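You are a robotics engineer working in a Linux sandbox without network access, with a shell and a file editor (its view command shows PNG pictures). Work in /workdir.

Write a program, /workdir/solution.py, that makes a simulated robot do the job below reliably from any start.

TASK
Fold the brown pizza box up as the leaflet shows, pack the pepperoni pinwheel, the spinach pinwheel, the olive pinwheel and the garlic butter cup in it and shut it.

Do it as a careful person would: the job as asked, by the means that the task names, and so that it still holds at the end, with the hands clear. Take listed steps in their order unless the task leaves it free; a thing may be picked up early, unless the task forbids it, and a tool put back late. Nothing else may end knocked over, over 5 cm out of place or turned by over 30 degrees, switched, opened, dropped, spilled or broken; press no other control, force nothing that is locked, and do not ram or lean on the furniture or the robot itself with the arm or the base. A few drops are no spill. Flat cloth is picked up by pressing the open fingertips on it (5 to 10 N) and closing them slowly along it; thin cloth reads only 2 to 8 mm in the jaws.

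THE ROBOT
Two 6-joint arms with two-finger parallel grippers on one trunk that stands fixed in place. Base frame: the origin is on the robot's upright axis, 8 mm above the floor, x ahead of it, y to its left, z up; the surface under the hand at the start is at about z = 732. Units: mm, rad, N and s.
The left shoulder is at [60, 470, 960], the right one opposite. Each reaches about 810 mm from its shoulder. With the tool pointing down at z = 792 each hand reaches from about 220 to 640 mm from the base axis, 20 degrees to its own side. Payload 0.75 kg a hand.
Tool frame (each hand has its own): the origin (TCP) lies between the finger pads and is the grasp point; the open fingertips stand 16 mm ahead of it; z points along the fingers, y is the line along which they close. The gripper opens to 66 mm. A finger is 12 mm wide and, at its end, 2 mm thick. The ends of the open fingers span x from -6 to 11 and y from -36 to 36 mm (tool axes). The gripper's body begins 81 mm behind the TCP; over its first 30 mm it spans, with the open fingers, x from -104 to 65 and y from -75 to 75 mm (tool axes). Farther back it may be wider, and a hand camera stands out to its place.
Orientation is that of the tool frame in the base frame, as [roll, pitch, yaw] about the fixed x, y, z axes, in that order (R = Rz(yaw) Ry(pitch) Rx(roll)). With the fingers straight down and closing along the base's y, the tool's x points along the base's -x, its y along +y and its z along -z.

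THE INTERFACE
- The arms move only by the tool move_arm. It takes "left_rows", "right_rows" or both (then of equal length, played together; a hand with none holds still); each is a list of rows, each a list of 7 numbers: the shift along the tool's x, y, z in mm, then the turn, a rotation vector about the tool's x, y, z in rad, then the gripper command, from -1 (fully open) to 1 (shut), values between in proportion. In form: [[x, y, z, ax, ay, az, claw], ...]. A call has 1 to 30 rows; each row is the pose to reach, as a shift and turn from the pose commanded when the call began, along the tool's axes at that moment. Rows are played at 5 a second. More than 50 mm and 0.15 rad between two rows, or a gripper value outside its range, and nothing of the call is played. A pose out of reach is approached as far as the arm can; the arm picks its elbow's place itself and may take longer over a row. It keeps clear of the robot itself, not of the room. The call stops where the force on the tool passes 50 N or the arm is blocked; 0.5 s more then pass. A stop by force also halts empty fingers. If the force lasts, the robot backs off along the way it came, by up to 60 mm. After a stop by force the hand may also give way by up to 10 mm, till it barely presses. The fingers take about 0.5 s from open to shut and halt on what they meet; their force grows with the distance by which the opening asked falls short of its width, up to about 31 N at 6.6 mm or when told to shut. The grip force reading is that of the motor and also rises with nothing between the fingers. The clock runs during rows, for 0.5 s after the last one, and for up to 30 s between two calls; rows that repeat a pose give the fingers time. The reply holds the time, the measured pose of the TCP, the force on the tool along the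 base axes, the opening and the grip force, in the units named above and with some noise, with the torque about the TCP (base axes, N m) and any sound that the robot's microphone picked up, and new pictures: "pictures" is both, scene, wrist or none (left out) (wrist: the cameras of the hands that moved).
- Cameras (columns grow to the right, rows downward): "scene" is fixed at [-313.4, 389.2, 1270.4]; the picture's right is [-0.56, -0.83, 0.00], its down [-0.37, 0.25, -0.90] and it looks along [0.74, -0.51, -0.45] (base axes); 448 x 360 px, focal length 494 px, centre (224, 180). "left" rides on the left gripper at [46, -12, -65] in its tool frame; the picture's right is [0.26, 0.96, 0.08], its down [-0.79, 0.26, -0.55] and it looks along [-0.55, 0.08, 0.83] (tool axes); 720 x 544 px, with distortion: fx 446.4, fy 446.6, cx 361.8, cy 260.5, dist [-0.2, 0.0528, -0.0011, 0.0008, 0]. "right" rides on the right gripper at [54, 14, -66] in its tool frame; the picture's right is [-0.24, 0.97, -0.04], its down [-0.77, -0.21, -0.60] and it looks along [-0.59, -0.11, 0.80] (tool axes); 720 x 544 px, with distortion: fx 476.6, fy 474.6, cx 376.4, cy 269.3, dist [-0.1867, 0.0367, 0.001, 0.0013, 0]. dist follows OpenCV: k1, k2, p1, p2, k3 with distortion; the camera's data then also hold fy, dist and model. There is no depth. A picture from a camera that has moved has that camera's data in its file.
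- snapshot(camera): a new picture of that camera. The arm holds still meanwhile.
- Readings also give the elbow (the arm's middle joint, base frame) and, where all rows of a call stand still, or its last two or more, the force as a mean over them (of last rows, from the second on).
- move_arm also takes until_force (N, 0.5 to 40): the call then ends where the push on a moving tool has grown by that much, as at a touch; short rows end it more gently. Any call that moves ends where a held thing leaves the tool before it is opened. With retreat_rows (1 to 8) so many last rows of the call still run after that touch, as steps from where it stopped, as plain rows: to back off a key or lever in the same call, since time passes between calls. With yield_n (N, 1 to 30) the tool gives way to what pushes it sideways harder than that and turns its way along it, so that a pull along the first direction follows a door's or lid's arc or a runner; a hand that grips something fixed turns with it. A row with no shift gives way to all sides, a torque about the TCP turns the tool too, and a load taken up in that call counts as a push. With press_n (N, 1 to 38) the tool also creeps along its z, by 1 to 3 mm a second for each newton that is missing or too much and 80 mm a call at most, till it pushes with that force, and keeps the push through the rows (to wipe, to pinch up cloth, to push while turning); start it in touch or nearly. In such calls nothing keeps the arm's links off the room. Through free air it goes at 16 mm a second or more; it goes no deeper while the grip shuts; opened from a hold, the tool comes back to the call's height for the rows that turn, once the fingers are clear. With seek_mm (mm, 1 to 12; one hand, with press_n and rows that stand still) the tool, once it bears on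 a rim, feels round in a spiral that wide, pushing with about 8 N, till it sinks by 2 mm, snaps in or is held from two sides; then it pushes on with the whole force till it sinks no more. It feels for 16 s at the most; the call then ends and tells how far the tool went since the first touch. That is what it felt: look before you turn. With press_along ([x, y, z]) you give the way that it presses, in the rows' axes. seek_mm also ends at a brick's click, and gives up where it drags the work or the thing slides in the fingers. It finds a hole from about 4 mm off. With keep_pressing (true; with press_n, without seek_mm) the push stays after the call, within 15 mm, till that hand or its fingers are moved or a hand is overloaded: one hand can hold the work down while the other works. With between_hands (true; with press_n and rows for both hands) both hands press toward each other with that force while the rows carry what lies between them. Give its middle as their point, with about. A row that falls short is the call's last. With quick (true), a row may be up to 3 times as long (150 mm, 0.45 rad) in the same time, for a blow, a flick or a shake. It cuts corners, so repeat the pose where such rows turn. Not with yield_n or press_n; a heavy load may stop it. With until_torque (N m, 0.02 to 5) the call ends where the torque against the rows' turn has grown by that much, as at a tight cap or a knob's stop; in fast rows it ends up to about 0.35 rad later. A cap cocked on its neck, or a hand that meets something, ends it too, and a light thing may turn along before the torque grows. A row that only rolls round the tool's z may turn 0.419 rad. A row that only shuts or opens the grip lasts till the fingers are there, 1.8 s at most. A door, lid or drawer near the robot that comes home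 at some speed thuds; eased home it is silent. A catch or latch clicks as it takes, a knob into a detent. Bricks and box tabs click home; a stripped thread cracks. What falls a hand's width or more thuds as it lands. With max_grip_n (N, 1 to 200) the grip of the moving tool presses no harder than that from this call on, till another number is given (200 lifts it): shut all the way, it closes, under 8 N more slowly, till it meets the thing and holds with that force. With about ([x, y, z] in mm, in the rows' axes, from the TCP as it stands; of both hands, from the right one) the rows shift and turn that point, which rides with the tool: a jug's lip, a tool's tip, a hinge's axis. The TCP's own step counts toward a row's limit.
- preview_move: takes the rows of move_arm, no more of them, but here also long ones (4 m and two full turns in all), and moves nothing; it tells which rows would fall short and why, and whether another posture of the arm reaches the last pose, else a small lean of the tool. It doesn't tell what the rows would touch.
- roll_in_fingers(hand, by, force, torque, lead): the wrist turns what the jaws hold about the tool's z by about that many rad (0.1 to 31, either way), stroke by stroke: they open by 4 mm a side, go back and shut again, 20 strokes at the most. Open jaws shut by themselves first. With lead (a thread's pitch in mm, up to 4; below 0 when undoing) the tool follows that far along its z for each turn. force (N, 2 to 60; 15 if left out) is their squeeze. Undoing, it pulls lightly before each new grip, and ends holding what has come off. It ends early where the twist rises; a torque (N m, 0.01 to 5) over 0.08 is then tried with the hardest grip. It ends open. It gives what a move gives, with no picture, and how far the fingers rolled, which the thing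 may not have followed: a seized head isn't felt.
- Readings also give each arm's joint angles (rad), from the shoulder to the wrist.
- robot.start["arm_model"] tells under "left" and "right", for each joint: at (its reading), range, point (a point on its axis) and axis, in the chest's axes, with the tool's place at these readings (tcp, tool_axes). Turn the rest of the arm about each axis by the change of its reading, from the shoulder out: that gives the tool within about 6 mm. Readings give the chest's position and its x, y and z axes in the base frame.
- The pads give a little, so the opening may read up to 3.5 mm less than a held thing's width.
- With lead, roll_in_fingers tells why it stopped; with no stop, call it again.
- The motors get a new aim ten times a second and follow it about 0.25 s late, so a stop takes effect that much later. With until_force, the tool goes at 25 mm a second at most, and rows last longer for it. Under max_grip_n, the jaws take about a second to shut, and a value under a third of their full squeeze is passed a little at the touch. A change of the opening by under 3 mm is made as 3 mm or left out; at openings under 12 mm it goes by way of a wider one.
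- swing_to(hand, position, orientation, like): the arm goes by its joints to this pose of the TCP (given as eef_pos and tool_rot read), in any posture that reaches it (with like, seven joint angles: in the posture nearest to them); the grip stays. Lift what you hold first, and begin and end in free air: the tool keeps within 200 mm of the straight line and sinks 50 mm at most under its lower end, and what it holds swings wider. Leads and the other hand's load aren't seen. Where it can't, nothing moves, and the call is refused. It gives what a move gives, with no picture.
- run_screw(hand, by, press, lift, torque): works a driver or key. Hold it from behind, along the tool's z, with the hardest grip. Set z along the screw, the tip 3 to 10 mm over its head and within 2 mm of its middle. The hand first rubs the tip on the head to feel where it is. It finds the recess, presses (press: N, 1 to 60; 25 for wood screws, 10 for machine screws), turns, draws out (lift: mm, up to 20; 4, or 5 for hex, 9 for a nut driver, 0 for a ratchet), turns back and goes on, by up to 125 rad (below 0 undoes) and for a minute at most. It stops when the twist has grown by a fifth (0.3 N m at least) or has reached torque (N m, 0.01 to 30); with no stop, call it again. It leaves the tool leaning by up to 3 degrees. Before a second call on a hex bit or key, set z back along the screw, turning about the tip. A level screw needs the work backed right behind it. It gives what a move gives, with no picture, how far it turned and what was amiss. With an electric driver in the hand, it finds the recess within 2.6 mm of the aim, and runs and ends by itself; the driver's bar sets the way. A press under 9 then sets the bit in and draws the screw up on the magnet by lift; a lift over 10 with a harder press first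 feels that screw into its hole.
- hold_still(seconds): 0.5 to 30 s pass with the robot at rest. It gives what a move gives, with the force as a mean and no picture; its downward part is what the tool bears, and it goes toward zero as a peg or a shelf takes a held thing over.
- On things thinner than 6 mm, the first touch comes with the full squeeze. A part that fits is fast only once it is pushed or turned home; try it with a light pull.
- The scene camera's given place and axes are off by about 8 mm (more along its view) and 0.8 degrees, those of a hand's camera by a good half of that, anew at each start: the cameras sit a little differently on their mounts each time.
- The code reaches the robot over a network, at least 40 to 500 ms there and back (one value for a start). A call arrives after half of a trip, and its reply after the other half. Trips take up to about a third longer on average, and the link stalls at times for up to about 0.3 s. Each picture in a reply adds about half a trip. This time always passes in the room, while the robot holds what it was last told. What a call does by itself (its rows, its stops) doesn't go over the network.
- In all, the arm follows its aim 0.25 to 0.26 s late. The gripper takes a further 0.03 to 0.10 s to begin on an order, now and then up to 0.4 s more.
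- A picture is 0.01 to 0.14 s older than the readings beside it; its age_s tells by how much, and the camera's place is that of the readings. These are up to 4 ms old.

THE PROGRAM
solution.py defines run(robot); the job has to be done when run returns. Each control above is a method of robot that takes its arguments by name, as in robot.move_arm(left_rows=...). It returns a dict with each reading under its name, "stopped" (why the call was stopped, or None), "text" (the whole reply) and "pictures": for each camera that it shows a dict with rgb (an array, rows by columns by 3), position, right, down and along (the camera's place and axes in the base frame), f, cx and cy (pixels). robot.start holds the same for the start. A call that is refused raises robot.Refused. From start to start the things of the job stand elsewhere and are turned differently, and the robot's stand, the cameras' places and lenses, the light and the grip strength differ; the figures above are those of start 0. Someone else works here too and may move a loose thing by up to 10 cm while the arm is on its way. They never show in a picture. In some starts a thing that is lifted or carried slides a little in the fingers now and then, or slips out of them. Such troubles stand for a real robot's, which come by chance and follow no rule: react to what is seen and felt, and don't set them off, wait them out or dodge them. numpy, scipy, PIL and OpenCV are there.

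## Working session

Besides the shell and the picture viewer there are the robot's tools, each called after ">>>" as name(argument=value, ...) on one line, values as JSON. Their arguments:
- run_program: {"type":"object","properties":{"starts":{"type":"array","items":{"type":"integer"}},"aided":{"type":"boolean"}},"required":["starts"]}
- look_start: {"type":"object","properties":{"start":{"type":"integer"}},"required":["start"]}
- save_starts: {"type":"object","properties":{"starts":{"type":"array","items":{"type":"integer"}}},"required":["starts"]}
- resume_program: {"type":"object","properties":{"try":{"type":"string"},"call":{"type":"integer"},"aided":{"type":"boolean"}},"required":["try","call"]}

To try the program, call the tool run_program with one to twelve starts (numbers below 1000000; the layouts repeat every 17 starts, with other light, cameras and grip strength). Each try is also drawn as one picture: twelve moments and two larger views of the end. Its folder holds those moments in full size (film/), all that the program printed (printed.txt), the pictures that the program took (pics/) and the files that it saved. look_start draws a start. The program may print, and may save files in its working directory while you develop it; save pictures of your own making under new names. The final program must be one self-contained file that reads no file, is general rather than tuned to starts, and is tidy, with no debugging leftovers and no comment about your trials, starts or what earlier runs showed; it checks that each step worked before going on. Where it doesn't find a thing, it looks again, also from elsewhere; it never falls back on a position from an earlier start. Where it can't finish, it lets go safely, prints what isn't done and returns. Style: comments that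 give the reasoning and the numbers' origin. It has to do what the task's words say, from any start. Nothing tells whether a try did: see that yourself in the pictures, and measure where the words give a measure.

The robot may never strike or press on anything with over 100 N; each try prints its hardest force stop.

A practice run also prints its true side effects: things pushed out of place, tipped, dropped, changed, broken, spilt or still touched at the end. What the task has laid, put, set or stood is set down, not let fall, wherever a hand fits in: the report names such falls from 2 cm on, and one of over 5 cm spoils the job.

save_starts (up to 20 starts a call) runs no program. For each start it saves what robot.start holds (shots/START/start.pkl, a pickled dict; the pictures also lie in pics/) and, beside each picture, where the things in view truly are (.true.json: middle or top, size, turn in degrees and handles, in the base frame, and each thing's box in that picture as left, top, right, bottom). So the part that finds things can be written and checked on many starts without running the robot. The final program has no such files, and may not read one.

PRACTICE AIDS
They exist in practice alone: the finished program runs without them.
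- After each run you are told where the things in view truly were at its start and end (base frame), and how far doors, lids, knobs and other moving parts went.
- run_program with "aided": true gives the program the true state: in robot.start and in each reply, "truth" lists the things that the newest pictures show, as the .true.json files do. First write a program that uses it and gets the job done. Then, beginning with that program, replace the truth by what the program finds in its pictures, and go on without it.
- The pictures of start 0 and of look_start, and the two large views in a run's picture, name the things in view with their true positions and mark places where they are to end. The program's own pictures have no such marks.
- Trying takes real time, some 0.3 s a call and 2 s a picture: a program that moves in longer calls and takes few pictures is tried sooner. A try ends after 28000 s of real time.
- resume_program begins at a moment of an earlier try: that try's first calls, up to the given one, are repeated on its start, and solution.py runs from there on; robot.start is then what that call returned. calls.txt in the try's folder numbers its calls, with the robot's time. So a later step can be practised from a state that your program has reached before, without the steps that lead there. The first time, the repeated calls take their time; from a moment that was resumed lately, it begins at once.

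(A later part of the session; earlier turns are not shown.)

```bash
cd /workdir && cat src/30_cam.py src/40_box.py src/50_see.py
```

```text
# --------------------------------------------------------------------------- cameras

BUSY = 0.05


def sample(image, pixels, outside=0):
    if not pixels.size:
        return np.zeros(pixels.shape[:-1] + image.shape[2:])
    return cv2.remap(image, np.asarray(pixels, np.float32).reshape(len(pixels), -1, 2), None, cv2.INTER_LINEAR,
                     borderValue=outside).reshape(pixels.shape[:-1] + image.shape[2:])


def peak(profiles):
    """For each row of odd length: the place of its maximum from the middle, to a fraction, and its height."""
    rows, index = np.arange(len(profiles)), profiles[:, 1:-1].argmax(1) + 1
    before, top, after = (profiles[rows, index + k] for k in (-1, 0, 1))
    fraction = np.clip(0.5 * (before - after) / (before - 2 * top + after - 1e-9), -1, 1)
    return index + fraction - profiles.shape[1] // 2, top


def reported_pose(picture):
    axes = np.column_stack([picture["right"], picture["down"], picture["along"]])
    return frame(rot(rotvec(axes)), picture["position"])


class View:
    """One picture with its lens and the camera's pose."""

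    def __init__(self, picture):
        self.focal = vec(picture["f"], picture.get("fy", picture["f"]))
        self.centre = vec(picture["cx"], picture["cy"])
        self.dist = np.array(picture.get("dist", np.zeros(5)), float)
        self.pose = reported_pose(picture)
        rgb = cv2.GaussianBlur(picture["rgb"].astype(np.float32), (0, 0), 0.8)
        logs = np.log(rgb + 8)
        self.bright = rgb.max(2)
        self.warmth = logs[..., 0] - logs[..., 2]
        redness = logs[..., 0] - 0.75 * logs[..., 1] - 0.25 * logs[..., 2]
        self.tints = np.dstack([redness / 0.125, self.warmth / 0.27])
        self.light = logs.mean(2)
        self.busy = cv2.GaussianBlur(np.hypot(*np.gradient(self.light)), (0, 0), 2)
        # The robot is dark and grey; what it hides tells nothing. Thin dark lines are shadows.
        dark = np.uint8(255) * (self.bright < np.where(self.warmth < 0.25, 70, 45))
        self.dark = cv2.dilate(cv2.erode(dark, np.ones((9, 9))), np.ones((15, 15)))
        self.blind = self.dark.copy()

    def project(self, points, pose=None):
        local = apply(inverse(self.pose if pose is None else pose), points)
        x, y = (local[..., k] / np.maximum(local[..., 2], 1) for k in (0, 1))
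        k1, k2, p1, p2 = self.dist[:4]
        r2 = np.minimum(x * x + y * y, 2.5)  # the lens model holds no farther out
        gain = 1 + k1 * r2 + k2 * r2 * r2
        bent = np.stack([x * gain + 2 * p1 * x * y + p2 * (r2 + 2 * x * x),
                         y * gain + 2 * p2 * x * y + p1 * (r2 + 2 * y * y)], -1)
        return np.clip(bent * self.focal + self.centre, -5000, 5000)

    def at(self, image, points):
        """A picture's values where points show in it; NaN where they do not."""
        pixels = self.project(points)
        values = sample(image, pixels)
        values[sample(self.blind, pixels, 255) > 0] = np.nan
        return values

    def across(self, points, tangents, pose=None):
        """The pixels of points on edges, and the unit normals of those edges in the picture."""
        pixels = self.project(points, pose)
        along = unit(self.project(points + 0.2 * tangents, pose) - pixels)
        return pixels, np.column_stack([along[:, 1], -along[:, 0]])


def finger_outline(side, gap):
    """Points and tangents on the three edges that outline a fingertip for its camera (tool frame).

    The corners and slopes were fitted to pictures of the fingers from many camera mounts.
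    """
    near, far = vec(8, gap / 2 + 0.15, 16.2), vec(-2, gap / 2 + 0.15, 16.2)
    edges = ((far + 36 * vec(-0.34, 0.09, -1), far, 14), (far, near, 8),
             (near + 2 * Y, near + 2 * Y + 30 * vec(0.22, 0.41, -1), 14))
    points = np.vstack([a + (b - a) * np.linspace(0.1, 0.9, count)[:, None] for a, b, count in edges])
    tangents = np.vstack([np.tile(unit(b - a), (count, 1)) for a, b, count in edges])
    return points * (1, side, 1), tangents * (1, side, 1) * side


def finger_hull(side, gap, step=10):
    """The four corners of a finger's cross-section, every so many mm from its tip (tool frame)."""
    return np.array([(x, side * (gap / 2 + y), TIP[2] - back) for back in range(0, 61, step)
                     for x in (-2 - 0.34 * back - 0.5 * max(0, back - 40), 8 + 0.22 * back)
                     for y in (0.09 * back, 2 + 0.41 * back)])


class HandCamera:
    """A hand's camera and how it sits on the tool."""

    def __init__(self, rig, arm):
        self.rig, self.arm = rig, arm
        self.reported_mount = inverse(arm.read_pose(arm.q)) @ reported_pose(rig.reply["pictures"][arm.name])
        self.mount = self.reported_mount

    def view(self, picture):
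        view = View(picture)
        view.camera, view.gap = self, self.arm.gap
        view.q = self.arm._solve(view.pose @ inverse(self.reported_mount), self.arm.q, limited=False)[0]
        self.place(view)
        return view

    def place(self, view):
        """Gives a view the true pose of its camera and masks the fingers in it."""
        view.pose = self.arm.pose(view.q) @ self.mount
        view.blind[:] = 0
        for side in (1, -1):
            corners = view.project(finger_hull(side, view.gap), self.mount).astype(np.int32)
            for first in range(0, len(corners) - 4, 4):
                cv2.fillConvexPoly(view.blind, cv2.convexHull(corners[first:first + 8]), 255)
        view.blind = np.maximum(cv2.dilate(view.blind, np.ones((11, 11))), view.dark)

    def look(self):
        return self.view(self.rig.robot.snapshot(camera=self.arm.name)["pictures"][self.arm.name])

    def vantage(self, target, roll=0, short=200, height=480):
        """The tool pose that looks at a point with the wrist so many mm short of it and above it."""
        shoulder = self.arm.points[0] * LEVEL
        out = (target - shoulder) * LEVEL
        wrist = shoulder + unit(out) * np.clip(min(norm(out), 640) - short, 230, 520) + (target[2] + height) * Z
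        wrist[0] = min(wrist[0], 470)  # short of the leaflet
        eye = wrist
        for _ in range(6):
            along = unit(target - eye)
            axes = pointing(along, (shoulder - wrist) * LEVEL - 300 * Z) @ pointing(self.mount[:3, 2], X).T
            axes = turn(along, roll) @ axes
            pose = frame(axes, wrist + WRIST_TO_TOOL * axes[:, 2])
            eye = apply(pose, self.mount[:3, 3])
        return pose

    def finger_edges(self, view):
        """Where the fingertips' outlines are in a picture: points, their pixels and the edges' normals."""
        found = []
        for side in (1, -1):
            points, tangents = finger_outline(side, view.gap)
            pixels, normals = view.across(points, tangents, self.mount)
            # The reported mount is off by up to 10 mm, which is 50 px at the fingertips.
            moved = pixels + np.mgrid[-56:57:2, -56:57:2].reshape(2, -1).T[:, None]
            contrast = sample(view.light, moved + 4 * normals) - sample(view.light, moved - 4 * normals)
            pixels = moved[np.clip(contrast, -0.5, 0.5).sum(1).argmax()]
            profiles = sample(view.bright, pixels[:, None] + normals[:, None] * np.arange(-12, 13)[:, None])
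            offset, height = peak(profiles[:, 2:] - profiles[:, :-2])
            clear = height > 15
            found.append((points[clear], (pixels + normals * offset[:, None])[clear], normals[clear]))
        return [np.vstack(part) for part in zip(*found)]


# --------------------------------------------------------------------------- the box

# The box's frame: the origin is the middle of its floor, half way through the card; x points to
# the side that is far from the robot, y to the front wall, z up. All figures are those of the
# flat blank, measured in rectified pictures.
HALF_CARD = 1.5
SIDE, SIDE_EDGE = 91.0, 141.5
EAR = 93.5
FRONT, WALL_TOP, INNER, INNER_EDGE = 97.0, 147.3, 154.4, 202.0
BACK, LID, FLAP, FLAP_EDGE = -97.0, -147.5, -329.0, -371.0
WING, WING_EDGE = 86.3, 128.2
LOCKED = 90  # a crease given exactly this angle is held there by its neighbours


def _panels():
    """Name: (parent, a point on the crease, its axis, the convex outline, the outline's cut edges)."""
    def band(x0, y0, x1, y1):
        return [(-x0, y0), (x0, y0), (x1, y1), (-x1, y1)]

    panels = {
        "floor": (None, (0, 0), X, band(SIDE, BACK, SIDE, FRONT), ()),
        "front": ("floor", (0, FRONT), X, band(92.5, FRONT, 92.5, WALL_TOP), (1, 3)),
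        "top": ("front", (0, WALL_TOP), X, band(88, WALL_TOP, 88, INNER), ()),
        "inner": ("top", (0, INNER), X, band(88, INNER, 85.5, INNER_EDGE), (1, 2, 3)),
        "back": ("floor", (0, BACK), -X, band(SIDE, BACK, SIDE, LID), (1, 3)),
        "lid": ("back", (0, LID), -X, band(WING, LID, WING, FLAP), ()),
        "flap": ("lid", (0, FLAP), -X, band(81, FLAP, 70, FLAP_EDGE), (1, 2, 3)),
    }
    for name, s in (("far", 1), ("near", -1)):
        half = {
            "side": ("floor", (SIDE, 0), -s * Y, [(SIDE, -EAR), (SIDE_EDGE, -EAR), (SIDE_EDGE, EAR), (SIDE, EAR)], (1,)),
            "front ear": (name + " side", (0, EAR), X,
                          [(94, EAR), (139.3, EAR), (139.3, 133), (130, 152), (94, 152)], (1, 2, 3, 4)),
            "back ear": (name + " side", (0, -EAR), -X,
                         [(94, -EAR), (139.3, -EAR), (139.3, -131), (130, -150), (94, -150)], (1, 2, 3, 4)),
            "tab": ("inner", (0, INNER_EDGE), X, [(33, INNER_EDGE), (67, INNER_EDGE), (67, 205), (33, 205)], (2,)),
            "wing": ("lid", (WING, 0), -s * Y, [(WING, -322), (WING, -152.5), (101, -160), (112, -171), (121, -185),
                                                (WING_EDGE, -200), (WING_EDGE, -305.7)], (1, 2, 3, 4, 5, 6)),
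        }
        for part, (parent, point, axis, outline, cuts) in half.items():
            panels[f"{name} {part}"] = (parent, (s * point[0], point[1]), axis, [(s * x, y) for x, y in outline], cuts)
    return panels


class Panel:
    """A flat piece of card, in the frame of the flat blank."""

    def __init__(self, parent, point, axis, outline, cuts):
        self.parent, self.point, self.axis = parent, vec(*point, 0), axis
        self.corners = np.array([(x, y, 0.0) for x, y in outline])
        sides = np.roll(self.corners, -1, 0) - self.corners
        normals = unit(np.cross(sides, Z))
        normals *= np.sign(dot(self.corners - self.corners.mean(0), normals))[:, None]
        # The panel is where normal . point <= bound for all its faces, the two broad ones last.
        self.normals = np.vstack([normals, Z, -Z])
        self.bounds = np.r_[dot(self.corners, normals), HALF_CARD, HALF_CARD]
        counts = (np.linalg.norm(sides, axis=1) / RIM_STEP).astype(int)
        side = np.repeat(np.arange(len(sides)), counts)
        part = np.concatenate([(np.arange(count) + 0.5) / max(count, 1) for count in counts])
        self.rim = self.corners[side] + sides[side] * part[:, None]
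        self.rim_normals, self.rim_is_cut = normals[side], np.isin(side, cuts)

    def outside_by(self, points):
        """How far points in the panel's plane lie outside its outline; below 0 inside."""
        return (points @ self.normals[:-2].T - self.bounds[:-2]).max(-1)

    def depth(self, eye, rays):
        """How far along each ray the panel is met; infinite where it is missed."""
        slopes = rays @ self.normals.T + 1e-12
        crossings = (self.bounds - self.normals @ eye) / slopes
        enter, leave = np.where(slopes < 0, crossings, 0).max(-1), np.where(slopes > 0, crossings, np.inf).min(-1)
        return np.where(enter < leave, enter, np.inf)


RIM_STEP = 5  # mm between the points of an outline
PANELS = {name: Panel(*data) for name, data in _panels().items()}


def hanging_on(creases):
    """The panels that these creases move."""
    names = list(creases)
    for name, panel in PANELS.items():
        if panel.parent in names and name not in names:
            names.append(name)
    return names


class Box:
    """Where the box stands, and how far each crease is folded, in degrees."""

    def __init__(self, pose, angles=None):
        self.pose = pose
        self.angles = dict(angles or dict.fromkeys(PANELS, 0.0))

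    def folded(self, angles):
        return Box(self.pose, {**self.angles, **angles})

    def slid(self, x, y, yaw):
        return Box(self.pose @ frame(turn(Z, yaw), (x, y, 0)), self.angles)

    def panel(self, name):
        """The pose that takes a panel from the flat blank to where it is."""
        panel = PANELS[name]
        if panel.parent is None:
            return self.pose
        return self.panel(panel.parent) @ hinge(panel.point, panel.axis, self.angles[name])

    def depth(self, eye, points):
        """How far from the eye the nearest card is, looking toward each point."""
        rays, poses = unit(points - eye), {name: self.panel(name) for name in PANELS}
        return np.min([PANELS[name].depth(apply(inverse(pose), eye), rays @ pose[:3, :3])
                       for name, pose in poses.items()], 0)


# --------------------------------------------------------------------------- seeing the box

class Outline:
    """The edges that a view should show of some panels, if the box were as given.

    Most are seen against the table. Others are cut edges that stand before more card; these
    have no step in colour, but their corrugation shows as a dashed line.
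    """

    def __init__(self, view, box, names=PANELS):
        eye, parts = view.pose[:3, 3], []
        for name in names:
            panel, pose = PANELS[name], box.panel(name)
            out = unit(np.cross(np.cross(Z, panel.rim_normals), panel.rim - apply(inverse(pose), eye)))
            out *= np.where(dot(out, panel.rim_normals) < 0, -1, 1)[:, None]
            local = panel.rim + HALF_CARD * np.sign(out[:, 2:]) * Z  # the face whose edge shows farther out
            parts.append(([name] * len(local), local, apply(pose, local), apply(pose, panel.rim),
                          out @ pose[:3, :3].T, panel.rim_is_cut))
        name, local, points, middles, out, cut = (np.concatenate(part) for part in zip(*parts))
        own, beside, beyond = box.depth(eye, np.stack([middles, points + 0.1 * out, points + 5 * out])) - norm(middles - eye)
        free = np.isinf(beside) & np.isinf(beyond)
        self.view, self.names, self.local, self.points, self.out = view, name[free], local[free], points[free], out[free]
        self.dashed = middles[cut & ~free & (own > -5) & (beside > 8) & (middles[:, 2] > box.pose[2, 3] + 8)]

    def steps(self, width, moves=np.eye(4), every=1):
        """For each point, from -1 to 1, how clearly card ends within so many mm; NaN where it is not in sight."""
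        inside, outside = (apply_all(moves, (self.points + side * width * self.out)[::every]) for side in (-1, 1))
        step = self.view.at(self.view.tints, inside) - self.view.at(self.view.tints, outside)
        return np.clip(step.max(-1), -1, 1)

    def support(self):
        """For each point in sight, from 0 to 1, how well the picture bears it out."""
        steps = np.mean([self.steps(width) for width in (1.5, 3, 5)], 0)
        values = np.r_[steps, self.view.at(self.view.busy, self.dashed) / BUSY]
        return np.clip(values[np.isfinite(values)], 0, 1)

    def measure(self, reach):
        """Which points have an edge within so many pixels, where that is, and its normal."""
        pixels = self.view.project(self.points)
        normals = unit(self.view.project(self.points + 0.2 * self.out) - pixels)
        tangents = np.cross(self.out, unit(self.points - self.view.pose[:3, 3]))
        across = self.view.across(self.points, tangents)[1]
        normals = across * np.sign(dot(across, normals))[:, None]
        line = pixels[:, None] + normals[:, None] * np.arange(-reach - 1.0, reach + 2)[:, None]
        tints, blind = sample(self.view.tints, line), sample(self.view.blind, line, 255) > 0
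        offset, height = peak((tints[:, :-2] - tints[:, 2:]).max(-1) * ~(blind[:, :-2] | blind[:, 2:]))
        found = (height > 0.2) & ~blind[:, reach - 2:reach + 5].any(1)
        return found, (pixels + normals * offset[:, None])[found], normals[found]


def apply_all(poses, points):
    return points @ np.swapaxes(poses[..., :3, :3], -1, -2) + poses[..., None, :3, 3]


def search(views, box, reach, spin, names=PANELS):
    """Slides the box by up to (x, y) mm and turns it by up to so many degrees, to where its outline fits best."""
    span = vec(*np.broadcast_to(reach, 2), spin)
    for step in (16, 6, 2):
        if span[0] < step:
            continue
        outlines = [Outline(view, box, names) for view in views]
        steps = vec(step, step, step / 4)  # a degree moves the blank's ends by about 4 mm
        counts = np.ceil(span / steps)
        grid = np.stack(np.meshgrid(*(np.arange(-n, n + 1) for n in counts)), -1).reshape(-1, 3)
        scores = -0.6 * norm(grid / counts)  # what no edge tells stays as it was
        for first in range(0, len(grid), 2000):
            moves = np.array([box.slid(*by).pose for by in grid[first:first + 2000] * steps]) @ inverse(box.pose)
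            for outline in outlines:
                scores[first:first + 2000] += np.nansum(outline.steps(0.8 * step, moves, 1 + step // 6) - 0.3, 1)
        box, span = box.slid(*grid[scores.argmax()] * steps), 1.2 * steps
    return box


def scan(views, box, choices):
    """The box with some creases at those of the given angles that the views bear out best."""
    names = set(hanging_on(choices)) | {PANELS[name].parent for name in choices}
    trials = (box.folded(dict(zip(choices, angles))) for angles in itertools.product(*choices.values()))
    return max(trials, key=lambda trial: sum((Outline(view, trial, names).support() - 0.35).sum() for view in views))


def refine(views, box, doubt, unknown):
    """Fits the box's place, which is in doubt by so many mm, and its folded creases to the edges."""
    creases = [name for name, angle in box.angles.items()
               if (name in unknown or 1 < abs(angle) != LOCKED) and not (name.endswith("ear") and angle > 45)]
    spread = np.r_[doubt, doubt, doubt / 3, [4] * len(creases)]

    def changed(x):
        return box.slid(*x[:3]).folded({name: box.angles[name] + by for name, by in zip(creases, x[3:])})

    def misses(x):
        trial, parts = changed(x), [3 * x / spread]
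        poses = {name: trial.panel(name) for name in PANELS}
        for outline, (found, pixels, normals) in edges:
            points = apply_all(np.array([poses[name] for name in outline.names[found]]), outline.local[found, None])
            parts.append(dot(outline.view.project(points[:, 0]) - pixels, normals))
        return np.concatenate(parts)

    x = np.zeros(len(spread))
    for reach in (14, 6):
        outlines = [Outline(view, changed(x)) for view in views]
        edges = [(outline, outline.measure(reach)) for outline in outlines if len(outline.points)]
        edges = [edge for edge in edges if edge[1][0].any()]
        x = least_squares(misses, x, loss="soft_l1", f_scale=reach / 6, max_nfev=10).x
    return changed(x)


def borne_out(views, box, names=PANELS, points=30):
    """Whether enough of these panels' edges are in sight, and most of them where they should be."""
    support = np.concatenate([Outline(view, box, names).support() for view in views])
    return len(support) >= points and support.mean() > 0.6


def fit_box(views, box, creases, reach):
    """The box as the views show it, or None. It may be off by `reach` mm, and these creases anywhere in their ranges."""
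    if not views:
        return None
    box = search(views, box, reach, reach / 5, [name for name in PANELS if name not in hanging_on(creases)])
    parents = {name: np.arange(*creases[name], 9.0) for name in creases if set(hanging_on([name])[1:]) & set(creases)}
    for name in creases.keys() - parents.keys():
        box = scan(views, box, {**parents, name: np.arange(*creases[name], 3.0)})
        if parents:
            box = scan(views, box, {each: box.angles[each] + np.arange(-6, 7, 2) for each in [*parents, name]})
    fitted = refine(views, box, np.clip(reach, 3, 10), creases)
    if not borne_out(views, fitted) or not all(borne_out(views, fitted, hanging_on([name]), 10) for name in creases):
        return None
    # Close views show too little of the other panels to overrule what is known of them.
    return fitted if reach > 3 else fitted.folded({name: box.angles[name] for name in PANELS.keys() - creases})


def calibrate(cameras, surveys):
    """Fits the joints' offsets, the cameras' mounts and the table's height to views of the flat blank.

    Each survey is a box and the views of it while it lay there; the boxes are put right too.
    The fingertips in the pictures tie each camera to its hand.
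    """
    # How far off these are as a rule: six joints in mrad, the mount in mm and mrad, then the height and places.
    spread = np.r_[np.tile([8, 6, 6, 25, 25, 25, 3.5, 3.5, 3.5, 6, 6, 6], 2), [50] * (1 + 3 * len(surveys))]
    guesses = [box.pose for box, _ in surveys]
    sightings = [(box, view, view.camera.finger_edges(view)) for box, views in surveys for view in views]

    def adopt(x):
        for camera, own in zip(cameras, x[:24].reshape(2, 12)):
            camera.arm.offsets, camera.mount = own[:6] / 1000, camera.reported_mount @ nudge(own[6:])
        for (box, _), guess, by in zip(surveys, guesses, x[25:].reshape(-1, 3)):
            box.pose = Box(shift(x[24] * Z) @ guess).slid(*by).pose
        for _, view, _ in sightings:
            view.pose = view.camera.arm.pose(view.q) @ view.camera.mount

    def misses(x):
        adopt(x)
        parts = [2 * scale * x / spread]
        for (box, view, fingers), (outline, (found, pixels, normals)) in zip(sightings, edges):
            parts.append(dot(view.project(apply(box.pose, outline.local[found])) - pixels, normals))
            parts.append(0.3 * dot(view.project(fingers[0], view.camera.mount) - fingers[1], fingers[2]))
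        return np.concatenate(parts)

    # At first the views disagree by some centimetres, so each finds the blank by itself.
    outlines = [Outline(view, search([view], box, 64, 8)) for box, view, _ in sightings]
    x = np.zeros(len(spread))
    for reach, scale in ((24, 8), (16, 3), (8, 1.5), (5, 0.7)):
        edges = [(outline, outline.measure(reach)) for outline in outlines]
        x = least_squares(misses, x, loss="soft_l1", f_scale=scale, max_nfev=12).x
        adopt(x)
        for _, view, _ in sightings:
            view.camera.place(view)
        outlines = [Outline(view, box) for box, view, _ in sightings]
```

```bash
cd /workdir && cat src/60_food.py src/70_job.py src/80_pack.py src/90_run.py
```

```text
# --------------------------------------------------------------------------- seeing the food

# The pinwheels and the cup are 47 to 56 mm across and 19 to 23 mm high, with a rounded edge.
FOOD_RADIUS, FOOD_TOP = 28, 18


def compass(count):
    angles = np.arange(count) * 360 / count
    return np.column_stack([cos(angles), sin(angles), 0 * angles])


def roundness(view, feet):
    """How much like a warm, patterned, round thing each place on the table looks; NaN where out of sight."""
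    outward, tops = compass(12), feet[:, None] + FOOD_TOP * Z
    # On the side toward the camera the outline is the thing's foot, elsewhere its top.
    beyond = tops + 33 * outward
    beyond[..., 2] -= FOOD_TOP * (dot(outward, beyond - view.pose[:3, 3]) < 0)
    crust = np.max([view.at(view.warmth, tops + radius * outward) for radius in (15, 18.5, 22)], 0)
    steps = np.clip((crust - view.at(view.warmth, beyond)) / 0.4, -1, 1)
    pattern = np.clip(view.at(view.busy, tops + 8 * outward) / BUSY, 0, 1)
    seen = np.isfinite(steps + pattern)
    step, pattern = (np.where(seen, values, 0).sum(1) / np.maximum(seen.sum(1), 1) for values in (steps, pattern))
    return np.where(seen.sum(1) >= 9, step * (0.5 + 0.5 * pattern), np.nan)


def fit_round(view, image, foot):
    """Fits a circle to the far edge of a piece's top: its foot, its radius, and the share of the edge on it."""
    outward, radii, eye = compass(48), np.arange(11, 39, 0.5), view.pose[:3, 3]
    radius, share = 0, 0
    for _ in range(2):
        top = foot + FOOD_TOP * Z
        values = view.at(image, top + outward[:, None] * radii[:, None])
        # The spiral has edges too, but beyond the true edge the values do not rise again.
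        beyond = np.fmax.accumulate(values[:, :4:-1], 1)[:, ::-1]
        offset, height = peak(np.nan_to_num(values[:, :-5] - beyond))
        usable = dot(outward, top + 30 * outward - eye) > -0.3 * norm((top - eye) * LEVEL)
        usable &= np.isfinite(values[:, 20:42]).all(1)
        if usable.sum() < 14:
            return foot, 0, 0
        reach, rays = (radii.mean() + offset / 2)[usable], outward[usable, :2]
        fit = least_squares(lambda x: np.r_[norm(rays * reach[:, None] - x[:2]) - x[2], 0.2 * (x[2] - 24)], [0, 0, 24],
                            loss="cauchy", f_scale=0.8)
        foot, radius = foot + (*fit.x[:2], 0), fit.x[2]
        share = np.mean((np.abs(fit.fun[:-1]) < 1) & (height[usable] > 0.15))
    return foot, radius, share


def find_food(views, box):
    """The feet of the pieces that the views show, on the table or on the box."""
    feet = np.mgrid[190:720:5, -330:560:5].reshape(2, -1).T
    feet = np.column_stack([feet, np.full(len(feet), box.pose[2, 3] - HALF_CARD)])
    feet[PANELS["floor"].outside_by(apply(inverse(box.pose), feet)) < 0, 2] += 2 * HALF_CARD
    looks = np.array([roundness(view, feet) for view in views])
    scores, found = np.nansum(looks, 0) / np.maximum(np.isfinite(looks).sum(0), 1), []
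    for _ in range(16):
        best = scores.argmax()
        if scores[best] < 0.35:
            break
        # The drawings on the leaflet are brown too, but not round.
        # In the box the card behind a piece is about as warm as it, but darker.
        fits = [(*fit_round(view, image, feet[best]), view) for view, look in zip(views, looks[:, best]) if look > 0.3
                for image in (view.warmth, view.warmth + view.light)]
        fits = [(foot, view) for foot, radius, share, view in fits if share > 0.63 and 18 < radius < 31]
        if fits:
            # From most nearly above, the piece's height matters least.
            foot = max(fits, key=lambda fit: unit(fit[1].pose[:3, 3] - fit[0])[2])[0]
            if all(norm(foot - other) > 35 for other in found):
                found.append(foot)
        scores[norm(feet - feet[best]) < (40 if fits else 15)] = 0
    return found


# --------------------------------------------------------------------------- looking and moving about

FULL_GRIP = 200


def leaning(toward, degrees, camera_side):
    """Tool axes with the fingers down and the hand's body leaning toward a level direction."""
    return pointing(-sin(degrees) * unit(toward) - cos(degrees) * Z, camera_side)


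class Station:
    """The robot at the table: it knows where the box is, and how to get the hands there."""

    def __init__(self, robot):
        self.rig = Rig(robot)
        self.left, self.right = self.arms = [self.rig.arms[name] for name in HANDS]
        self.cameras = {arm: HandCamera(self.rig, arm) for arm in self.arms}
        self.play = self.rig.play
        self.box = Box(shift((380, -150, 742)))  # the middle of where it is searched for
        self.surveys = []

    @property
    def table(self):
        return self.box.pose[2, 3] - HALF_CARD

    def other(self, arm):
        return self.left if arm is self.right else self.right

    def lifted(self, pose, height):
        """The pose, raised if need be till the fingertips are so high over the table."""
        return shift(max(0, self.table + height - apply(pose, TIP)[2]) * Z) @ pose

    def away(self, arm, pose=None):
        """A way up from the work and to a pose in free air; without one, to the arm's own side."""
        way = Way(arm).stay(2 if arm.push.any() else 1, push=0 * Z)
        corners = np.vstack([apply(self.box.panel(name), panel.corners) for name, panel in PANELS.items()])
        near = corners[norm((corners - way.end[:3, 3]) * LEVEL) < 180, 2]
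        raised = self.lifted(way.end, max(110, near.max(initial=0) + 40 - self.table))
        way.line(shift(10 * unit((arm.points[0] - raised[:3, 3]) * LEVEL)) @ raised, 150)
        return way.swing(frame(pointing(-Z, -Y), (350, arm.side * 330, 930)) if pose is None else pose, OPEN)

    def over(self, arm, pose, opening=OPEN, height=75):
        """A way that lifts the hand over the walls and brings it above a pose.

        The arm follows a quarter of a second late, so it pauses at each corner.
        """
        way = Way(arm).stay(2 if arm.push.any() else 1, push=0 * Z)
        if norm(way.end[:3, 3] - pose[:3, 3]) < 20:
            height = 15
        above = self.lifted(pose, height)
        way.line(self.lifted(way.end, height)).stay(1)
        if np.abs(arm.solve(above)[0] - arm.aim).max() < 1:
            return way.line(above, 150, opening).stay(1)
        return way.line(self.lifted(way.end, height + 30)).swing(shift(30 * Z) @ above, opening).stay(1).line(above)

    def let_go(self):
        """After trouble: opens both hands, draws them back along their fingers and takes them away."""
        for _ in range(3):
            with suppress(Failed):
                self.rig.anchor()
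                self.play(*(Way(arm).stay(3, max(arm.opening, min(arm.gap + 20, OPEN))) for arm in self.arms),
                          max_grip_n=FULL_GRIP)
                for arm in self.arms:
                    back = arm.pose() @ shift(-80 * Z)
                    if arm.reaches(back) and clear_of_bench(back):
                        self.play(Way(arm).line(back, 50))
                self.play(*(self.away(arm) for arm in self.arms))
                return

    def view_from(self, arm, *vantage):
        """A list of one view from a vantage, or of none if the arm cannot get there."""
        pose = self.cameras[arm].vantage(*vantage)
        if not arm.reaches(pose):
            return []
        self.play(self.away(arm, pose).stay(1))
        return [self.cameras[arm].look()]

    def survey_blank(self, height):
        """Looks at the flat blank with the wrists turned every way, and calibrates on all such views so far."""
        views = []
        for arm in (self.right, self.left):
            self.play(self.away(self.other(arm), frame(pointing(-Z, -X), (330, -arm.side * 450, 960))))
            along = np.clip(apply(inverse(self.box.pose), arm.points[0])[1] / 5, -20, 100)
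            for roll, short, higher in ((-145, 120, 90), (-75, 40, 0), (0, -60, 60), (0, 200, 0), (75, 40, 0), (145, 200, 0)):
                views += self.view_from(arm, apply(self.box.pose, (0, along, 0)), roll, short, height + higher)
        self.surveys.append((Box(self.box.pose), views))
        calibrate(list(self.cameras.values()), self.surveys)
        self.box = Box(self.surveys[-1][0].pose)
        return all(borne_out([view for view in views if view.camera.arm is arm], self.box, points=300)
                   for arm in self.arms)

    def find_blank(self):
        pictures = self.rig.robot.start["pictures"]
        views = [View(pictures["scene"])] + [self.cameras[arm].view(pictures[arm.name]) for arm in self.arms]
        self.rig.anchor()
        for _ in range(3):
            self.box = search(views, self.box, (160, 300), 32)
            if self.survey_blank(350):
                return
            views = self.surveys.pop()[1]
        raise Failed("no flat box is seen with its lid toward the right hand")

    def look(self, arms, creases=None, views=()):
        """Checks from where these hands are that the box is about as thought; if it is not, looks from above.

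        `creases` gives the range of each crease whose angle is not known.
        """
        views = [*views, *(self.cameras[arm].look() for arm in arms)]
        box = fit_box(views, self.box, creases or {}, 3 if creases else 0)
        if box is None:
            held = any(arm.push.any() for arm in self.arms)
            self.look_from_above(creases, views if held else [])
        else:
            self.box = box

    def look_from_above(self, creases=None, views=()):
        free = [arm for arm in self.arms if not arm.push.any()]
        views, box = list(views), None
        for roll in (0, 70, -70):
            for arm in free:
                views += self.view_from(arm, apply(self.box.pose, (0, 90 * arm.side - 60, 0)), roll)
            box = fit_box(views, self.box, creases or {}, 130 if len(free) == 2 else 14)
            if box is not None:
                break
        self.play(*(self.away(arm) for arm in free))
        if box is None:
            raise Failed("the box cannot be made out")
        self.box = box


# --------------------------------------------------------------------------- carrying the food

PIECES = 4
GENTLE_GRIP = 2
GRIP_HEIGHT = 14


class Packer(Folder):
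    """Finds the food, takes it out of the way and packs it."""

    food = ()

    def search_food(self, enough, views=()):
        """Looks over the table from one place after another till what is found is enough."""
        views = list(views)
        for arm, x, y, roll in [(self.left, x, y, roll) for roll in (0, 70) for y in (120, 330) for x in (320, 540)] \
                + [(self.right, x, -120, 0) for x in (320, 540)]:
            found = find_food(views, self.box) if views else []
            if enough(found):
                return found
            self.play(self.away(self.other(arm)))
            views += self.view_from(arm, vec(x, y, self.table), roll)
        found = find_food(views, self.box)
        if not enough(found):
            raise Failed("not all the food is to be seen")
        return found

    def find_piece(self, arm, index, grasp):
        """Brings a piece's place up to date: from just behind its grasp, else from higher up, else from all round."""
        foot, others = self.food[index], self.others(index)

        def unclaimed(found):
            return [seen for seen in found if all(norm(seen - other) > 30 for other in others)]

        self.play(self.away(self.other(arm)))
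        self.play(self.over(arm, grasp @ shift((20, 0, -60)), height=65))
        views = [self.cameras[arm].look()]
        found = find_food(views, self.box)
        if not any(norm(seen - foot) < 25 for seen in found):
            found = self.search_food(unclaimed, views + self.view_from(arm, foot, 0, 120, 400))
            self.play(self.away(self.other(arm)))
        self.food[index] = min(unclaimed(found), key=lambda seen: norm(seen - foot))

    def others(self, index):
        return self.food[:index] + self.food[index + 1:]

    def room(self, pose, index):
        """How far the open hand keeps from the other pieces and from the walls, up to what is ample."""
        points = apply(pose, np.vstack([finger_hull(1, OPEN), finger_hull(-1, OPEN), HAND]))
        low = points[points[:, 2] < self.table + 30]
        gaps = [norm((low - other) * LEVEL).min() - FOOD_RADIUS for other in self.others(index)]
        for name in ("far side", "near side", "front", "inner", "far back ear", "near back ear"):
            if self.box.angles[name] > 45:
                local = apply(inverse(self.box.panel(name)), points)
                heights = local[PANELS[name].outside_by(local) < 3, 2]
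                if len(heights):
                    gaps.append(max(heights.min(), -heights.max()) - HALF_CARD)
        return min(gaps + [5])

    def grasps(self, arm, index):
        """Tool poses that take a piece by its sides: those with room first, and of these the most upright."""
        point, found = self.food[index] + GRIP_HEIGHT * Z, []
        inward = unit((arm.points[0] - point) * LEVEL)
        for lean in (0, 8, -8, 16, -16, 24, 30, 37):
            for yaw in (0, 25, -25, 50, -50, 75, -75):
                back = turn(Z, yaw) @ inward
                axes = leaning(back, lean, back)
                pose = frame(axes, point - axes @ vec(3, 0, 6))
                if clear_of_bench(pose) and all(arm.reaches(shift(up * Z - 6 * inward) @ pose) for up in (0, 60)):
                    found.append(pose)
        return sorted(found, key=lambda pose: -self.room(pose, index))

    def route(self, grasp, place):
        """The poses from a grasp to its place: just over the other food, and higher only at the walls."""
        low, high = 32 * Z, 64 * Z
        move, spin = place[:3, 3] - grasp[:3, 3], rotvec(place[:3, :3] @ grasp[:3, :3].T)
        if self.box.angles["front"] > 45:
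            for part in np.linspace(0, 1, 50):
                pose = frame(rot(spin * part) @ grasp[:3, :3], grasp[:3, 3] + move * part)
                if PANELS["floor"].outside_by(apply(inverse(self.box.pose), pose[:3, 3])) < 65:
                    return [shift(low) @ grasp, shift(low) @ pose, shift(high) @ pose, shift(high) @ place, place]
        return [shift(low) @ grasp, shift(low) @ place, place]

    def plan_carry(self, arm, index, targets):
        """A grasp, the route from it and the first free target that it can be taken to; or None."""
        source, grasps = self.food[index], self.grasps(arm, index)
        for target in targets:
            if any(norm(target - other) < 2 * FOOD_RADIUS for other in self.others(index)):
                continue
            before, after = (np.degrees(np.arctan2(*(p - arm.points[0])[1::-1])) for p in (source, target))
            for grasp in grasps:
                places = [shift(target - source - Z) @ hinge(source, Z, after - before + extra) @ grasp
                          for extra in (0, 15, -15, 30, -30, 45, -45, 60, -60)]
                for place in sorted(filter(clear_of_bench, places), key=lambda pose: -self.room(pose, index)):
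                    with suppress(Failed):
                        route, way = self.route(grasp, place), Way(arm).swing(grasp)
                        first = len(way.steps)
                        for pose in route:
                            way.line(pose, 300)
                        if min(step[4] for step in way.steps[first:]) > 0.2:  # a straight wrist would spin round
                            return grasp, route, target
        return None

    def carry(self, arm, grasp, route):
        """Takes a piece along a route and sets it down. Gives the pose where the hand parted from it."""
        self.play(self.over(arm, grasp, height=64).line(shift(25 * Z) @ grasp, 60).line(grasp, 40))
        self.play(Way(arm).stay(1, opening=0).stay(4), max_grip_n=GENTLE_GRIP)
        width = arm.gap

        def is_lost():
            return arm.gap < max(35, width - 6)

        try:
            for pose in route:
                if not is_lost():
                    level = abs(pose[2, 3] - Way(arm).end[2, 3]) < 15
                    self.play(Way(arm).line(pose, 150 if level else 45), is_lost=is_lost)
        except Failed:  # the piece goes back to where it lay, rather than being let fall
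            self.rig.anchor()
            self.play(self.over(arm, grasp, 0, 65).line(grasp, 45), is_lost=is_lost)
        parted = Way(arm).end
        self.play(Way(arm).stay(1, opening=OPEN).stay(2).line(self.lifted(parted, 70)))
        return parted

    def draw_nearer(self, index):
        """Draws a piece that lies too far out to be lifted over the table, toward the nearer arm."""
        source = self.food[index]
        arm = min(self.arms, key=lambda arm: norm(arm.points[0] - source))
        inward = unit((arm.points[0] - source) * LEVEL)

        def grasp(short, lean=48):  # leaning any more, the hand's body would meet the table
            return tip_at(source + short * inward + 6 * Z, leaning(inward, lean, inward))

        # Taken more than 20 mm short of its middle, the piece would be squeezed away.
        short = next((short for short in range(-10, 21, 2) if arm.solve(grasp(short))[1] < 2.5), None)
        if short is None or any(norm(source + 130 * inward - other) < 85 for other in self.others(index)):
            raise Failed("a piece lies where neither hand can take it")
        self.find_piece(arm, index, grasp(short + 6, 36))
        if norm(self.food[index] - source) < 12:
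            parted = self.carry(arm, grasp(short), [grasp(short + 60, 40)])
            self.food[index] = (apply(parted, TIP) - short * inward) * LEVEL + source[2] * Z
            self.find_piece(arm, index, grasp(60, 30))

    def bring(self, index, targets):
        """Takes a piece to one of these places; what only the right hand reaches is first put between the hands."""
        between = [vec(x, y, self.table) for y in (20, 70, 120, 250) for x in (370, 450)]
        between = [p for p in between if apply(inverse(self.box.pose), p)[1] > FRONT + 70
                   and all(norm(p - other) > 76 for other in self.others(index))]
        for _ in range(10):
            source = self.food[index]
            if any(norm((source - target) * LEVEL) < 10 for target in targets):
                return
            arm, plan = self.left, self.plan_carry(self.left, index, targets)
            if plan is None:
                arm, plan = self.right, self.plan_carry(self.right, index, between)
            if plan is None:
                self.draw_nearer(index)
                continue
            grasp, route, target = plan
            self.find_piece(arm, index, grasp)
            moved = self.food[index] - source
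            if norm(moved) < 8:
                parted = self.carry(arm, shift(moved) @ grasp, [shift(moved) @ route[0]] + route[1:])
                self.food[index] = apply(parted, TIP) * LEVEL + target[2] * Z
                self.find_piece(arm, index, parted)
        raise Failed("a piece does not stay in the hand")

    def clear_table(self):
        self.food = self.search_food(lambda found: len(found) >= PIECES, () if self.food else self.surveys[0][1])[:PIECES]
        # The nearer pieces go first, as the hand leans over their places to reach the farther ones.
        self.food.sort(key=lambda foot: min(norm(foot - arm.points[0]) for arm in self.arms))
        for index in range(PIECES):
            self.bring(index, [vec(x, y, self.table) for y in (395, 478) for x in (570, 490, 410)])
        self.play(*(self.away(arm) for arm in self.arms), max_grip_n=FULL_GRIP)

    def pack(self):
        self.food.sort(key=lambda foot: foot[1])
        for index in range(PIECES):
            self.bring(index, apply(self.box.pose, [(x, y, HALF_CARD) for y in (-41, 29) for x in (35, -35)]))
        self.look_from_above()
        self.food = self.search_food(lambda found: len(found) >= PIECES,
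                                     self.view_from(self.left, self.box.pose[:3, 3], 0, 120, 400))
        inside = [foot for foot in self.food if PANELS["floor"].outside_by(apply(inverse(self.box.pose), foot)) < 0]
        if len(inside) < PIECES:
            raise Failed("not all the food is in the box")


# --------------------------------------------------------------------------- the job

class Job(Packer):
    def begin(self):
        self.find_blank()
        self.outward = max(0, self.box.pose[0, 3] - 412)

    def centre_blank(self):
        self.move_box("far side")
        if not self.survey_blank(310):
            self.surveys.pop()
            raise Failed("the views of the blank do not agree")
        for _, views in self.surveys:
            views.clear()  # they take much memory
        self.play(*(self.away(arm) for arm in self.arms))

    def steps(self):
        """What is to be done, in the leaflet's order: its name, how, and the creases that it moves."""
        def ears(end):
            return [f"far {end} ear", f"near {end} ear"]

        return [
            ("finding the box", self.begin, []),
            ("putting the food aside", self.clear_table, []),
            ("bringing the blank between the hands", self.centre_blank, []),
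            ("raising the far side", lambda: self.raise_side("far side"), ["far side"]),
            ("raising the near side", lambda: self.raise_side("near side"), ["near side"]),
            ("folding in the front ears", lambda: self.fold_ears("front"), ears("front")),
            ("folding in the back ears", lambda: self.fold_ears("back"), ears("back")),
            ("raising the front wall", self.raise_front, ["front"]),
            ("rolling the inner wall over", self.finish_front, []),
            ("folding up the back wall", self.crease_back, ["back", "lid"]),
            ("folding in the far wing", lambda: self.fold_wing("far wing"), ["far wing"]),
            ("folding in the near wing", lambda: self.fold_wing("near wing"), ["near wing"]),
            ("folding in the flap", self.fold_flap, ["flap"]),
            ("raising the lid", self.open_lid, ["back", "lid"]),
            ("packing the food", self.pack, []),
            ("shutting the lid", self.shut, ["back", "lid"]),
        ]

    def attempt(self, action, creases):
        self.leeway = 1
        for _ in range(2):
            try:
                return action()
            except Failed:
                self.let_go()
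                self.leeway, self.slippery = 0.6, False
                if self.surveys:
                    self.look_from_above({name: (-36 * name.endswith("ear"), 120) for name in creases})
        return action()


def run(robot):
    job = Job(robot)
    steps = job.steps()
    for index, (_, action, creases) in enumerate(steps):
        try:
            job.attempt(action, creases)
        except Failed as trouble:
            job.let_go()
            print(f"Stopped: {trouble}. Not done: {', '.join(name for name, _, _ in steps[index:])}.")
            return
    print("The box is folded, packed and shut.")
```

```bash
cd /workdir && cat mk; ls dev; cat dev/main.py 2>/dev/null | head -250; cat mock win sm lg
```

```text
#!/usr/bin/env python3
"""./mk step,from-to,... [run_prefix after_step] [-n] : builds the dev solution.py (optionally for resume_program); -n = no retries"""
import sys,glob,pickle,base64,ast,os,re
os.chdir('/workdir'); nr='-n' in sys.argv; A=[a for a in sys.argv if a!='-n']
src=''.join(open(f).read() for f in sorted(glob.glob('src/*.py'))+['dev/dbg.py','dev/dev.py','dev/exp.py'])
K=re.search(r"KEYS='(.*?)'",src)[1].split(); steps=[]
for a in A[1].split(','): steps+=K if a=='all' else K[K.index(a.split('-')[0]):K.index(a.split('-')[1])+1] if '-' in a else [a]
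base,state=0,None
if len(A)>2:
    state=[]
    for r,k in zip(A[2::2],A[3::2]):
        d=glob.glob('runs/'+r.replace('_','*'))[0]; b,st=pickle.load(open(f'{d}/after_{k}.pkl','rb')); print('resume',d,b)
        t=float(re.search(r' (\d+)s\] DONE '+k+r'\b',open(d+'/printed.txt').read())[1]); state.append((t,b,k,base64.b64encode(pickle.dumps(st))))
src+=f"\nBASE={base}\nSTATE={state!r}\nSTEPS={steps}\nNORETRY={nr}\n"
ast.parse(src); open('solution.py','w').write(src)
a1.py
a2.py
a3.py
a4.py
a5.py
a6.py
a7.py
base0.py
cal_tmp.py
cam0.py
col.pkl
dbg.py
dev.py
e1.py
e2.py
e3.py
e4.py
e5.py
ed.py
exp.py
fit0.py
kin.py
lib.py
mosaic.py
r1.py
s5.py
stat1.py
survey_exp.py
t_bias.py
t_col.py
t_ear.py
t_err.py
t_fit.py
t_food.py
t_init.py
t_leaf.py
t_near.py
t_piece.py
t_track.py
t_z.py
top.py
#!/usr/bin/env python3
"""Runs the built solution.py's STEPS on a kinematic mock; prints reach failures and least clearances per play()."""
import sys,pickle,inspect
exec(open('/workdir/solution.py').read())
from scipy.spatial import cKDTree
class MR:
    mock=1; n=0; Refused=KeyError; start=pickle.load(open('/workdir/shots/7/start.pkl','rb'))
    def say(s,t): pass
    def hold_still(s,**k): return s.start
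    def snapshot(s,**k): return s.start
def cloud(gap):
    B=(((-33,33),(-75,75),(-110,-81)),((42,65),(-25,25),(-82,-58)),((-104,-55),(-22,22),(-135,-93)),((-30,30),(-25,25),(-230,-110)))
    P=[(x,y,z) for b in B for x in np.linspace(*b[0],6) for y in np.linspace(*b[1],11) for z in np.linspace(*b[2],7)]
    F=[(x,s*(gap/2+y),16.2-k) for s in(1,-1) for k in np.linspace(0,95,20) for x in np.linspace(max(-30,-2-.34*k-.5*max(0,k-40)),min(22,8+.22*k),4) for y in (min(5,.09*k),min(24,2+.38*k))]
    return np.array(P),np.array(F)
class M(Dev):
    def let_go(s): raise
    def survey_blank(s,h): return Job.survey_blank(s,h)
    def find_piece(s,*a): pass
    def search_food(s,*a): return s.food or [vec(x,y,s.table) for x,y in FOOD]
    def prise_up(s,arm,name,*a): super().prise_up(arm,name,*a); s.box.angles[name]=48 if name=='front' else 5 if name=='back' else 20; return True
    def mplay(s,*ways,**k):
        n=max(len(w.steps) for w in ways); m=dict(hands=999,bench=999,table=999,box=999,leaf=999,elbow=9,wrist=9,roll=0); touch=set()
        for w in ways: w.arm.command=w.arm.read_pose(w.steps[0][:6])
        cm={w.arm:Rig._commands(w,n) for w in ways}; m['cmd']=999; m['cj1']=min((a.range[1,1]-c[:,1]).min() for a,c in cm.items()); m['celb']=min(c[:,2].min() for c in cm.values()); m['cben']=-max((kept_off_bench(a.read_pose(q[:6]))-a.read_pose(q[:6]))[0,3] for a,c in cm.items() for q in c[::-2])
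        for i in sorted({*range(0,n,3),n-1}):
            for a in cm:
                if i: a.cq=cm[a][i,:6]
            for w in ways: st=w.steps[min(i,len(w.steps)-1)]; a=w.arm; a.q=a.aim=st[:6]; a.opening=st[6]; a.gap=max(st[6],50*(inspect.stack(0)[1].function=='carry')); a.push=st[7:]
            C=[]
            for a in (s.left,s.right):
                P,F=(apply(a.pose(),c) for c in cloud(a.gap)); J=a._chain(a.q)[1]; fore=np.vstack([np.linspace(J[2],J[4],12)+d*22 for d in np.r_[np.eye(3),-np.eye(3)]]); P=np.vstack([P,fore]); A=np.vstack([P,F]); C.append(A)
                m['bench']=min(m['bench'],np.maximum(A[:,0]-175,A[:,2]-850).min()); m['table']=min(m['table'],P[:,2].min()-s.table)
                m['leaf']=min(m['leaf'],np.maximum((515+2*s.outward+.72*(A[:,2]-s.table)-A[:,0])*.8,A[:,1]-0).min())
                if any(w.arm is a for w in ways): m['elbow']=min(m['elbow'],a.q[2]); m['wrist']=min(m['wrist'],a.q[4]); m['roll']=max(m['roll'],abs(a.q[5]),abs(a.q[3]))
                for nm,pn in PANELS.items():
                    l=apply(inverse(s.box.panel(nm)),F)
                    if nm!='floor' and np.hypot(np.maximum(pn.outside_by(l),0),l[:,2]).min()<6: touch.add(a.name[0]+':'+AB.get(nm,nm))
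                    l=apply(inverse(s.box.panel(nm)),P); m['box']=min(m['box'],np.hypot(np.maximum(pn.outside_by(l),0),l[:,2]).min())
            m['hands']=min(m['hands'],cKDTree(C[0]).query(C[1])[0].min())
            K=[apply(a.pose(getattr(a,'cq',a.q)),np.vstack(cloud(a.gap))) for a in (s.left,s.right)]
            if norm(K[0].mean(0)-K[1].mean(0))<350: m['cmd']=min(m['cmd'],*(cKDTree(p).query(q)[0].min() for p,q in ((K[0],K[1]),(K[0],C[1]),(C[0],K[1]))))
        lim=dict(cj1=.03,celb=.3,cben=-.1,cmd=float(os.environ.get('CMD',25)),hands=28,bench=10,table=25,box=12,leaf=5,elbow=.42,wrist=.25); bad={k:round(float(v),2) for k,v in m.items() if (v>2.85 if k=='roll' else v<lim[k])}
        s.rows+=n+4; s.rig.reply=dict(s.rig.reply,clock=s.rig.reply['clock']+99); s.rig.clicked|=(k.get('max_grip_n')==9)
        if bad or touch and '-t' in sys.argv: print('\n  ',*[f'{f.function}:{f.lineno}' for f in inspect.stack(0)[1:3]],bad or '',*sorted(touch),end=' ')
        return True
    def move_box(s,p):
        x,y,yaw=PLACES[p]+s.outward*X*(p in ("near side", "near wing", "flap"))
        super().move_box(p); o=eval(os.environ.get('OFF','0,0,0'))
        s.box.pose=frame(turn(Z,yaw+o[2]),(x+o[0],y+o[1],s.box.pose[2,3]))
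fit_box=lambda v,b,*a:b; calibrate=lambda *a:0; borne_out=lambda *a,**k:True; HandCamera.look=lambda s:type('V',(),dict(camera=s))
FOOD=[(299,-93),(568,-145),(553,-27),(377,-7)]
j=M(MR()); j.play=j.rig.play=j.mplay; j.rig.wait=lambda *a,**k:0; j.rows=0; S=dict(zip(KEYS,j.steps())); j.surveys=[(0,[])]; j.slippery='SLIP' in os.environ
if STATE:
    j.restore(pickle.loads(base64.b64decode(STATE[0][3])))
    for a in j.cameras: a.q=a.aim; a.gap=a.opening
else:
    j.box=Box(frame(turn(Z,1),(431,-347,735))); j.outward=float(sys.argv[1]) if sys.argv[1:2] and sys.argv[1][0]!='-' else 0
    L=[int(a[2:]) for a in sys.argv if a[:2]=='-l']
    if L:
        import json,glob; T={t['name']:t for f in glob.glob(f'/workdir/shots/{L[0]}/pics/*.true.json') for t in json.load(open(f))['things']}
        b=T['brown pizza box']; j.box=Box(frame(turn(Z,b['yaw']-180),b['centre'])); j.outward=max(0,b['centre'][0]-412)
        FOOD=[t['centre'][:2] for k,t in T.items() if 'pinw' in k or 'cup' in k]; FOOD+=[(300,150),(470,200)][:4-len(FOOD)]; print('LAYOUT',L,b['centre'],b['yaw'])
for st in STEPS:
    if st=='begin': continue
    print(st,end=' ')
    try: S[st][1]() if st in S else globals()[st](j)
    except Failed as e: print('  FAILED',e,[(f.name,f.lineno) for f in traceback.extract_tb(sys.exc_info()[2])[1:-1]]); break
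print('seconds',j.rows/5)
#!/usr/bin/env python3
"""./win : for each step, the worst reach / bench / leaflet margins (mm) over move_box's tolerance, and the best place"""
import sys
src=open('/workdir/mock').read(); exec(src[:src.index('for st in STEPS:')])
REC=[]; _line=Way.line
def line(w,pose,*a,**k):
    fs=[f.function for f in inspect.stack(0)[1:7]]
    if 'move_box' not in fs and 'view_from' not in fs and not('away' in fs and pose[2,3]>905): REC.append((w.arm,inverse(j.box.pose)@pose,next(f for f in fs if f not in('over','by','pressing','<genexpr>'))))
    return _line(w,pose,*a,**k)
Way.line=line
def mp(*ways,**k):
    for w in ways: st=w.steps[-1]; a=w.arm; a.q=a.aim=st[:6]; a.opening=a.gap=st[6]; a.push=st[7:]
    j.rig.reply=dict(j.rig.reply,clock=j.rig.reply['clock']+99); j.rig.clicked|=(k.get('max_grip_n')==9)
j.play=j.rig.play=mp
a=j.left; J=a._chain(vec(.7,.4,.3,0,1,0))[1]; R=norm(J[4]-J[1]); W=apply(inverse(a.read_pose(vec(.7,.4,.3,0,1,0))),J[4]); C=np.vstack(cloud(66))[::3]
def margins(rec,x,y,yaw,tol=(8,11,3)):
    m=[(999,'')]*3
    for sx,sy,sw,z in itertools.product((-1,1),(-1,1),(-1,1),(731,752)):
        B=frame(turn(Z,yaw+sw*tol[2]),(x+sx*tol[0],y+sy*tol[1],z))
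        for arm in j.arms:
            r=[q for q in rec if q[0] is arm]
            if not r: continue
            P=B@np.array([q[1] for q in r]); A=apply_all(P,C)
            v=(R-norm(apply_all(P,W[None])[:,0]-arm.points[1]),np.maximum(A[...,0]-175,A[...,2]-850).min(1),np.maximum((530+2*j.outward+.72*(A[...,2]-z)-A[...,0])*.8,A[...,1]).min(1))
            m=[min(o,(int(u.min()),arm.name[0]+':'+r[u.argmin()][2])) for o,u in zip(m,v)]
    return m
for st in STEPS:
    REC.clear(); S[st][1](); p=j.box.pose; pl=(*p[:2,3].round(),round(np.degrees(rotvec(p[:3,:3])[2])))
    if not REC or st=='centre': continue
    rec=REC[:]; best=(0,0,*pl) if "-b" not in sys.argv else max(((min(m[0] for m in margins(rec,pl[0]+dx,pl[1]+dy,pl[2]+dw))-abs(dw)/3-abs(dy)/15-abs(dx)/10,-abs(dy),pl[0]+dx,pl[1]+dy,pl[2]+dw) for dx in range(-15,16,5) for dy in range(-30,31,10) for dw in(-5,0,5)))
    print(st,*pl,margins(rec,*pl),'best',*best[2:],[m[0] for m in margins(rec,*best[2:])],flush=True)
    o=[]
    for sx,sy,sw in itertools.product((-1,1),repeat=3):
        B=frame(turn(Z,pl[2]+sw*3),(pl[0]+sx*8,pl[1]+sy*11,740)); Q={}
        for arm,P,f in rec:
            q,m=arm.solve(B@P,Q.get(arm))
            if m>1: q,m=arm.solve(B@P)
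            Q[arm]=q; g=np.minimum(q-arm.limits[:,0],arm.limits[:,1]-q); g[2]=9; o.append((round(float(g.min()),2),int(g.argmin()),arm.name[0]+':'+f,sx,sy,sw))
    print('    joint',min(o))
#!/bin/bash
# ./sm run : troubles of a batch
for d in runs/$1*; do echo "== $d $(grep -E 'DONE|END' $d/printed.txt | tail -1 | cut -c1-200)"; grep -E '^(TROUBLE|CRASH|STEP)|^   #|Error|Failed:|L FAIL' $d/printed.txt | grep -v 'click, click\|held thing\|the readings are from after the stop); the commanded pose is now the measured one..$' | sed 's/(the readings are.*measured one//; s/(.attempt., [0-9]*), //' | cut -c1-${2:-220} | awk '/^STEP/{s=$0;next}{if(s)print s; s=""; print}' | head -${3:-12}; done
#!/bin/bash
# ./lg run_start 'from regex' ['to regex'] [width] : compact log part
cat runs/${1/_/*}/printed.txt | awk "/$2/,/${3:-ZZZZ}/" | grep -v "view_from\|look_from_above\|^ *$" | sed 's/  */ /g; s/\[ /[/g; s/\. / /g; s/\.\]/]/g; s/ \]/]/g' | python3 -c "
import sys,re
last={}
for l in sys.stdin:
    l=l.rstrip()
    if ' | ' in l:
        a,b=l.split(' | ',1); m=re.match(r'(.*?yaw \S+(?: tilt \S+)?)(.*)',b); o=[]
        if m:
            if last.get('p')!=m[1]: o.append(m[1]); last['p']=m[1]
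            for k,s,v in re.findall(r'(\w+)([=?])(-?\d+)',m[2]):
                if s=='=' and last.get(k)!=v: o.append(k+s+v); last[k]=v
        l=a+(' | '+' '.join(o) if o else '')
    print(l[:${4:-200}])
"
```

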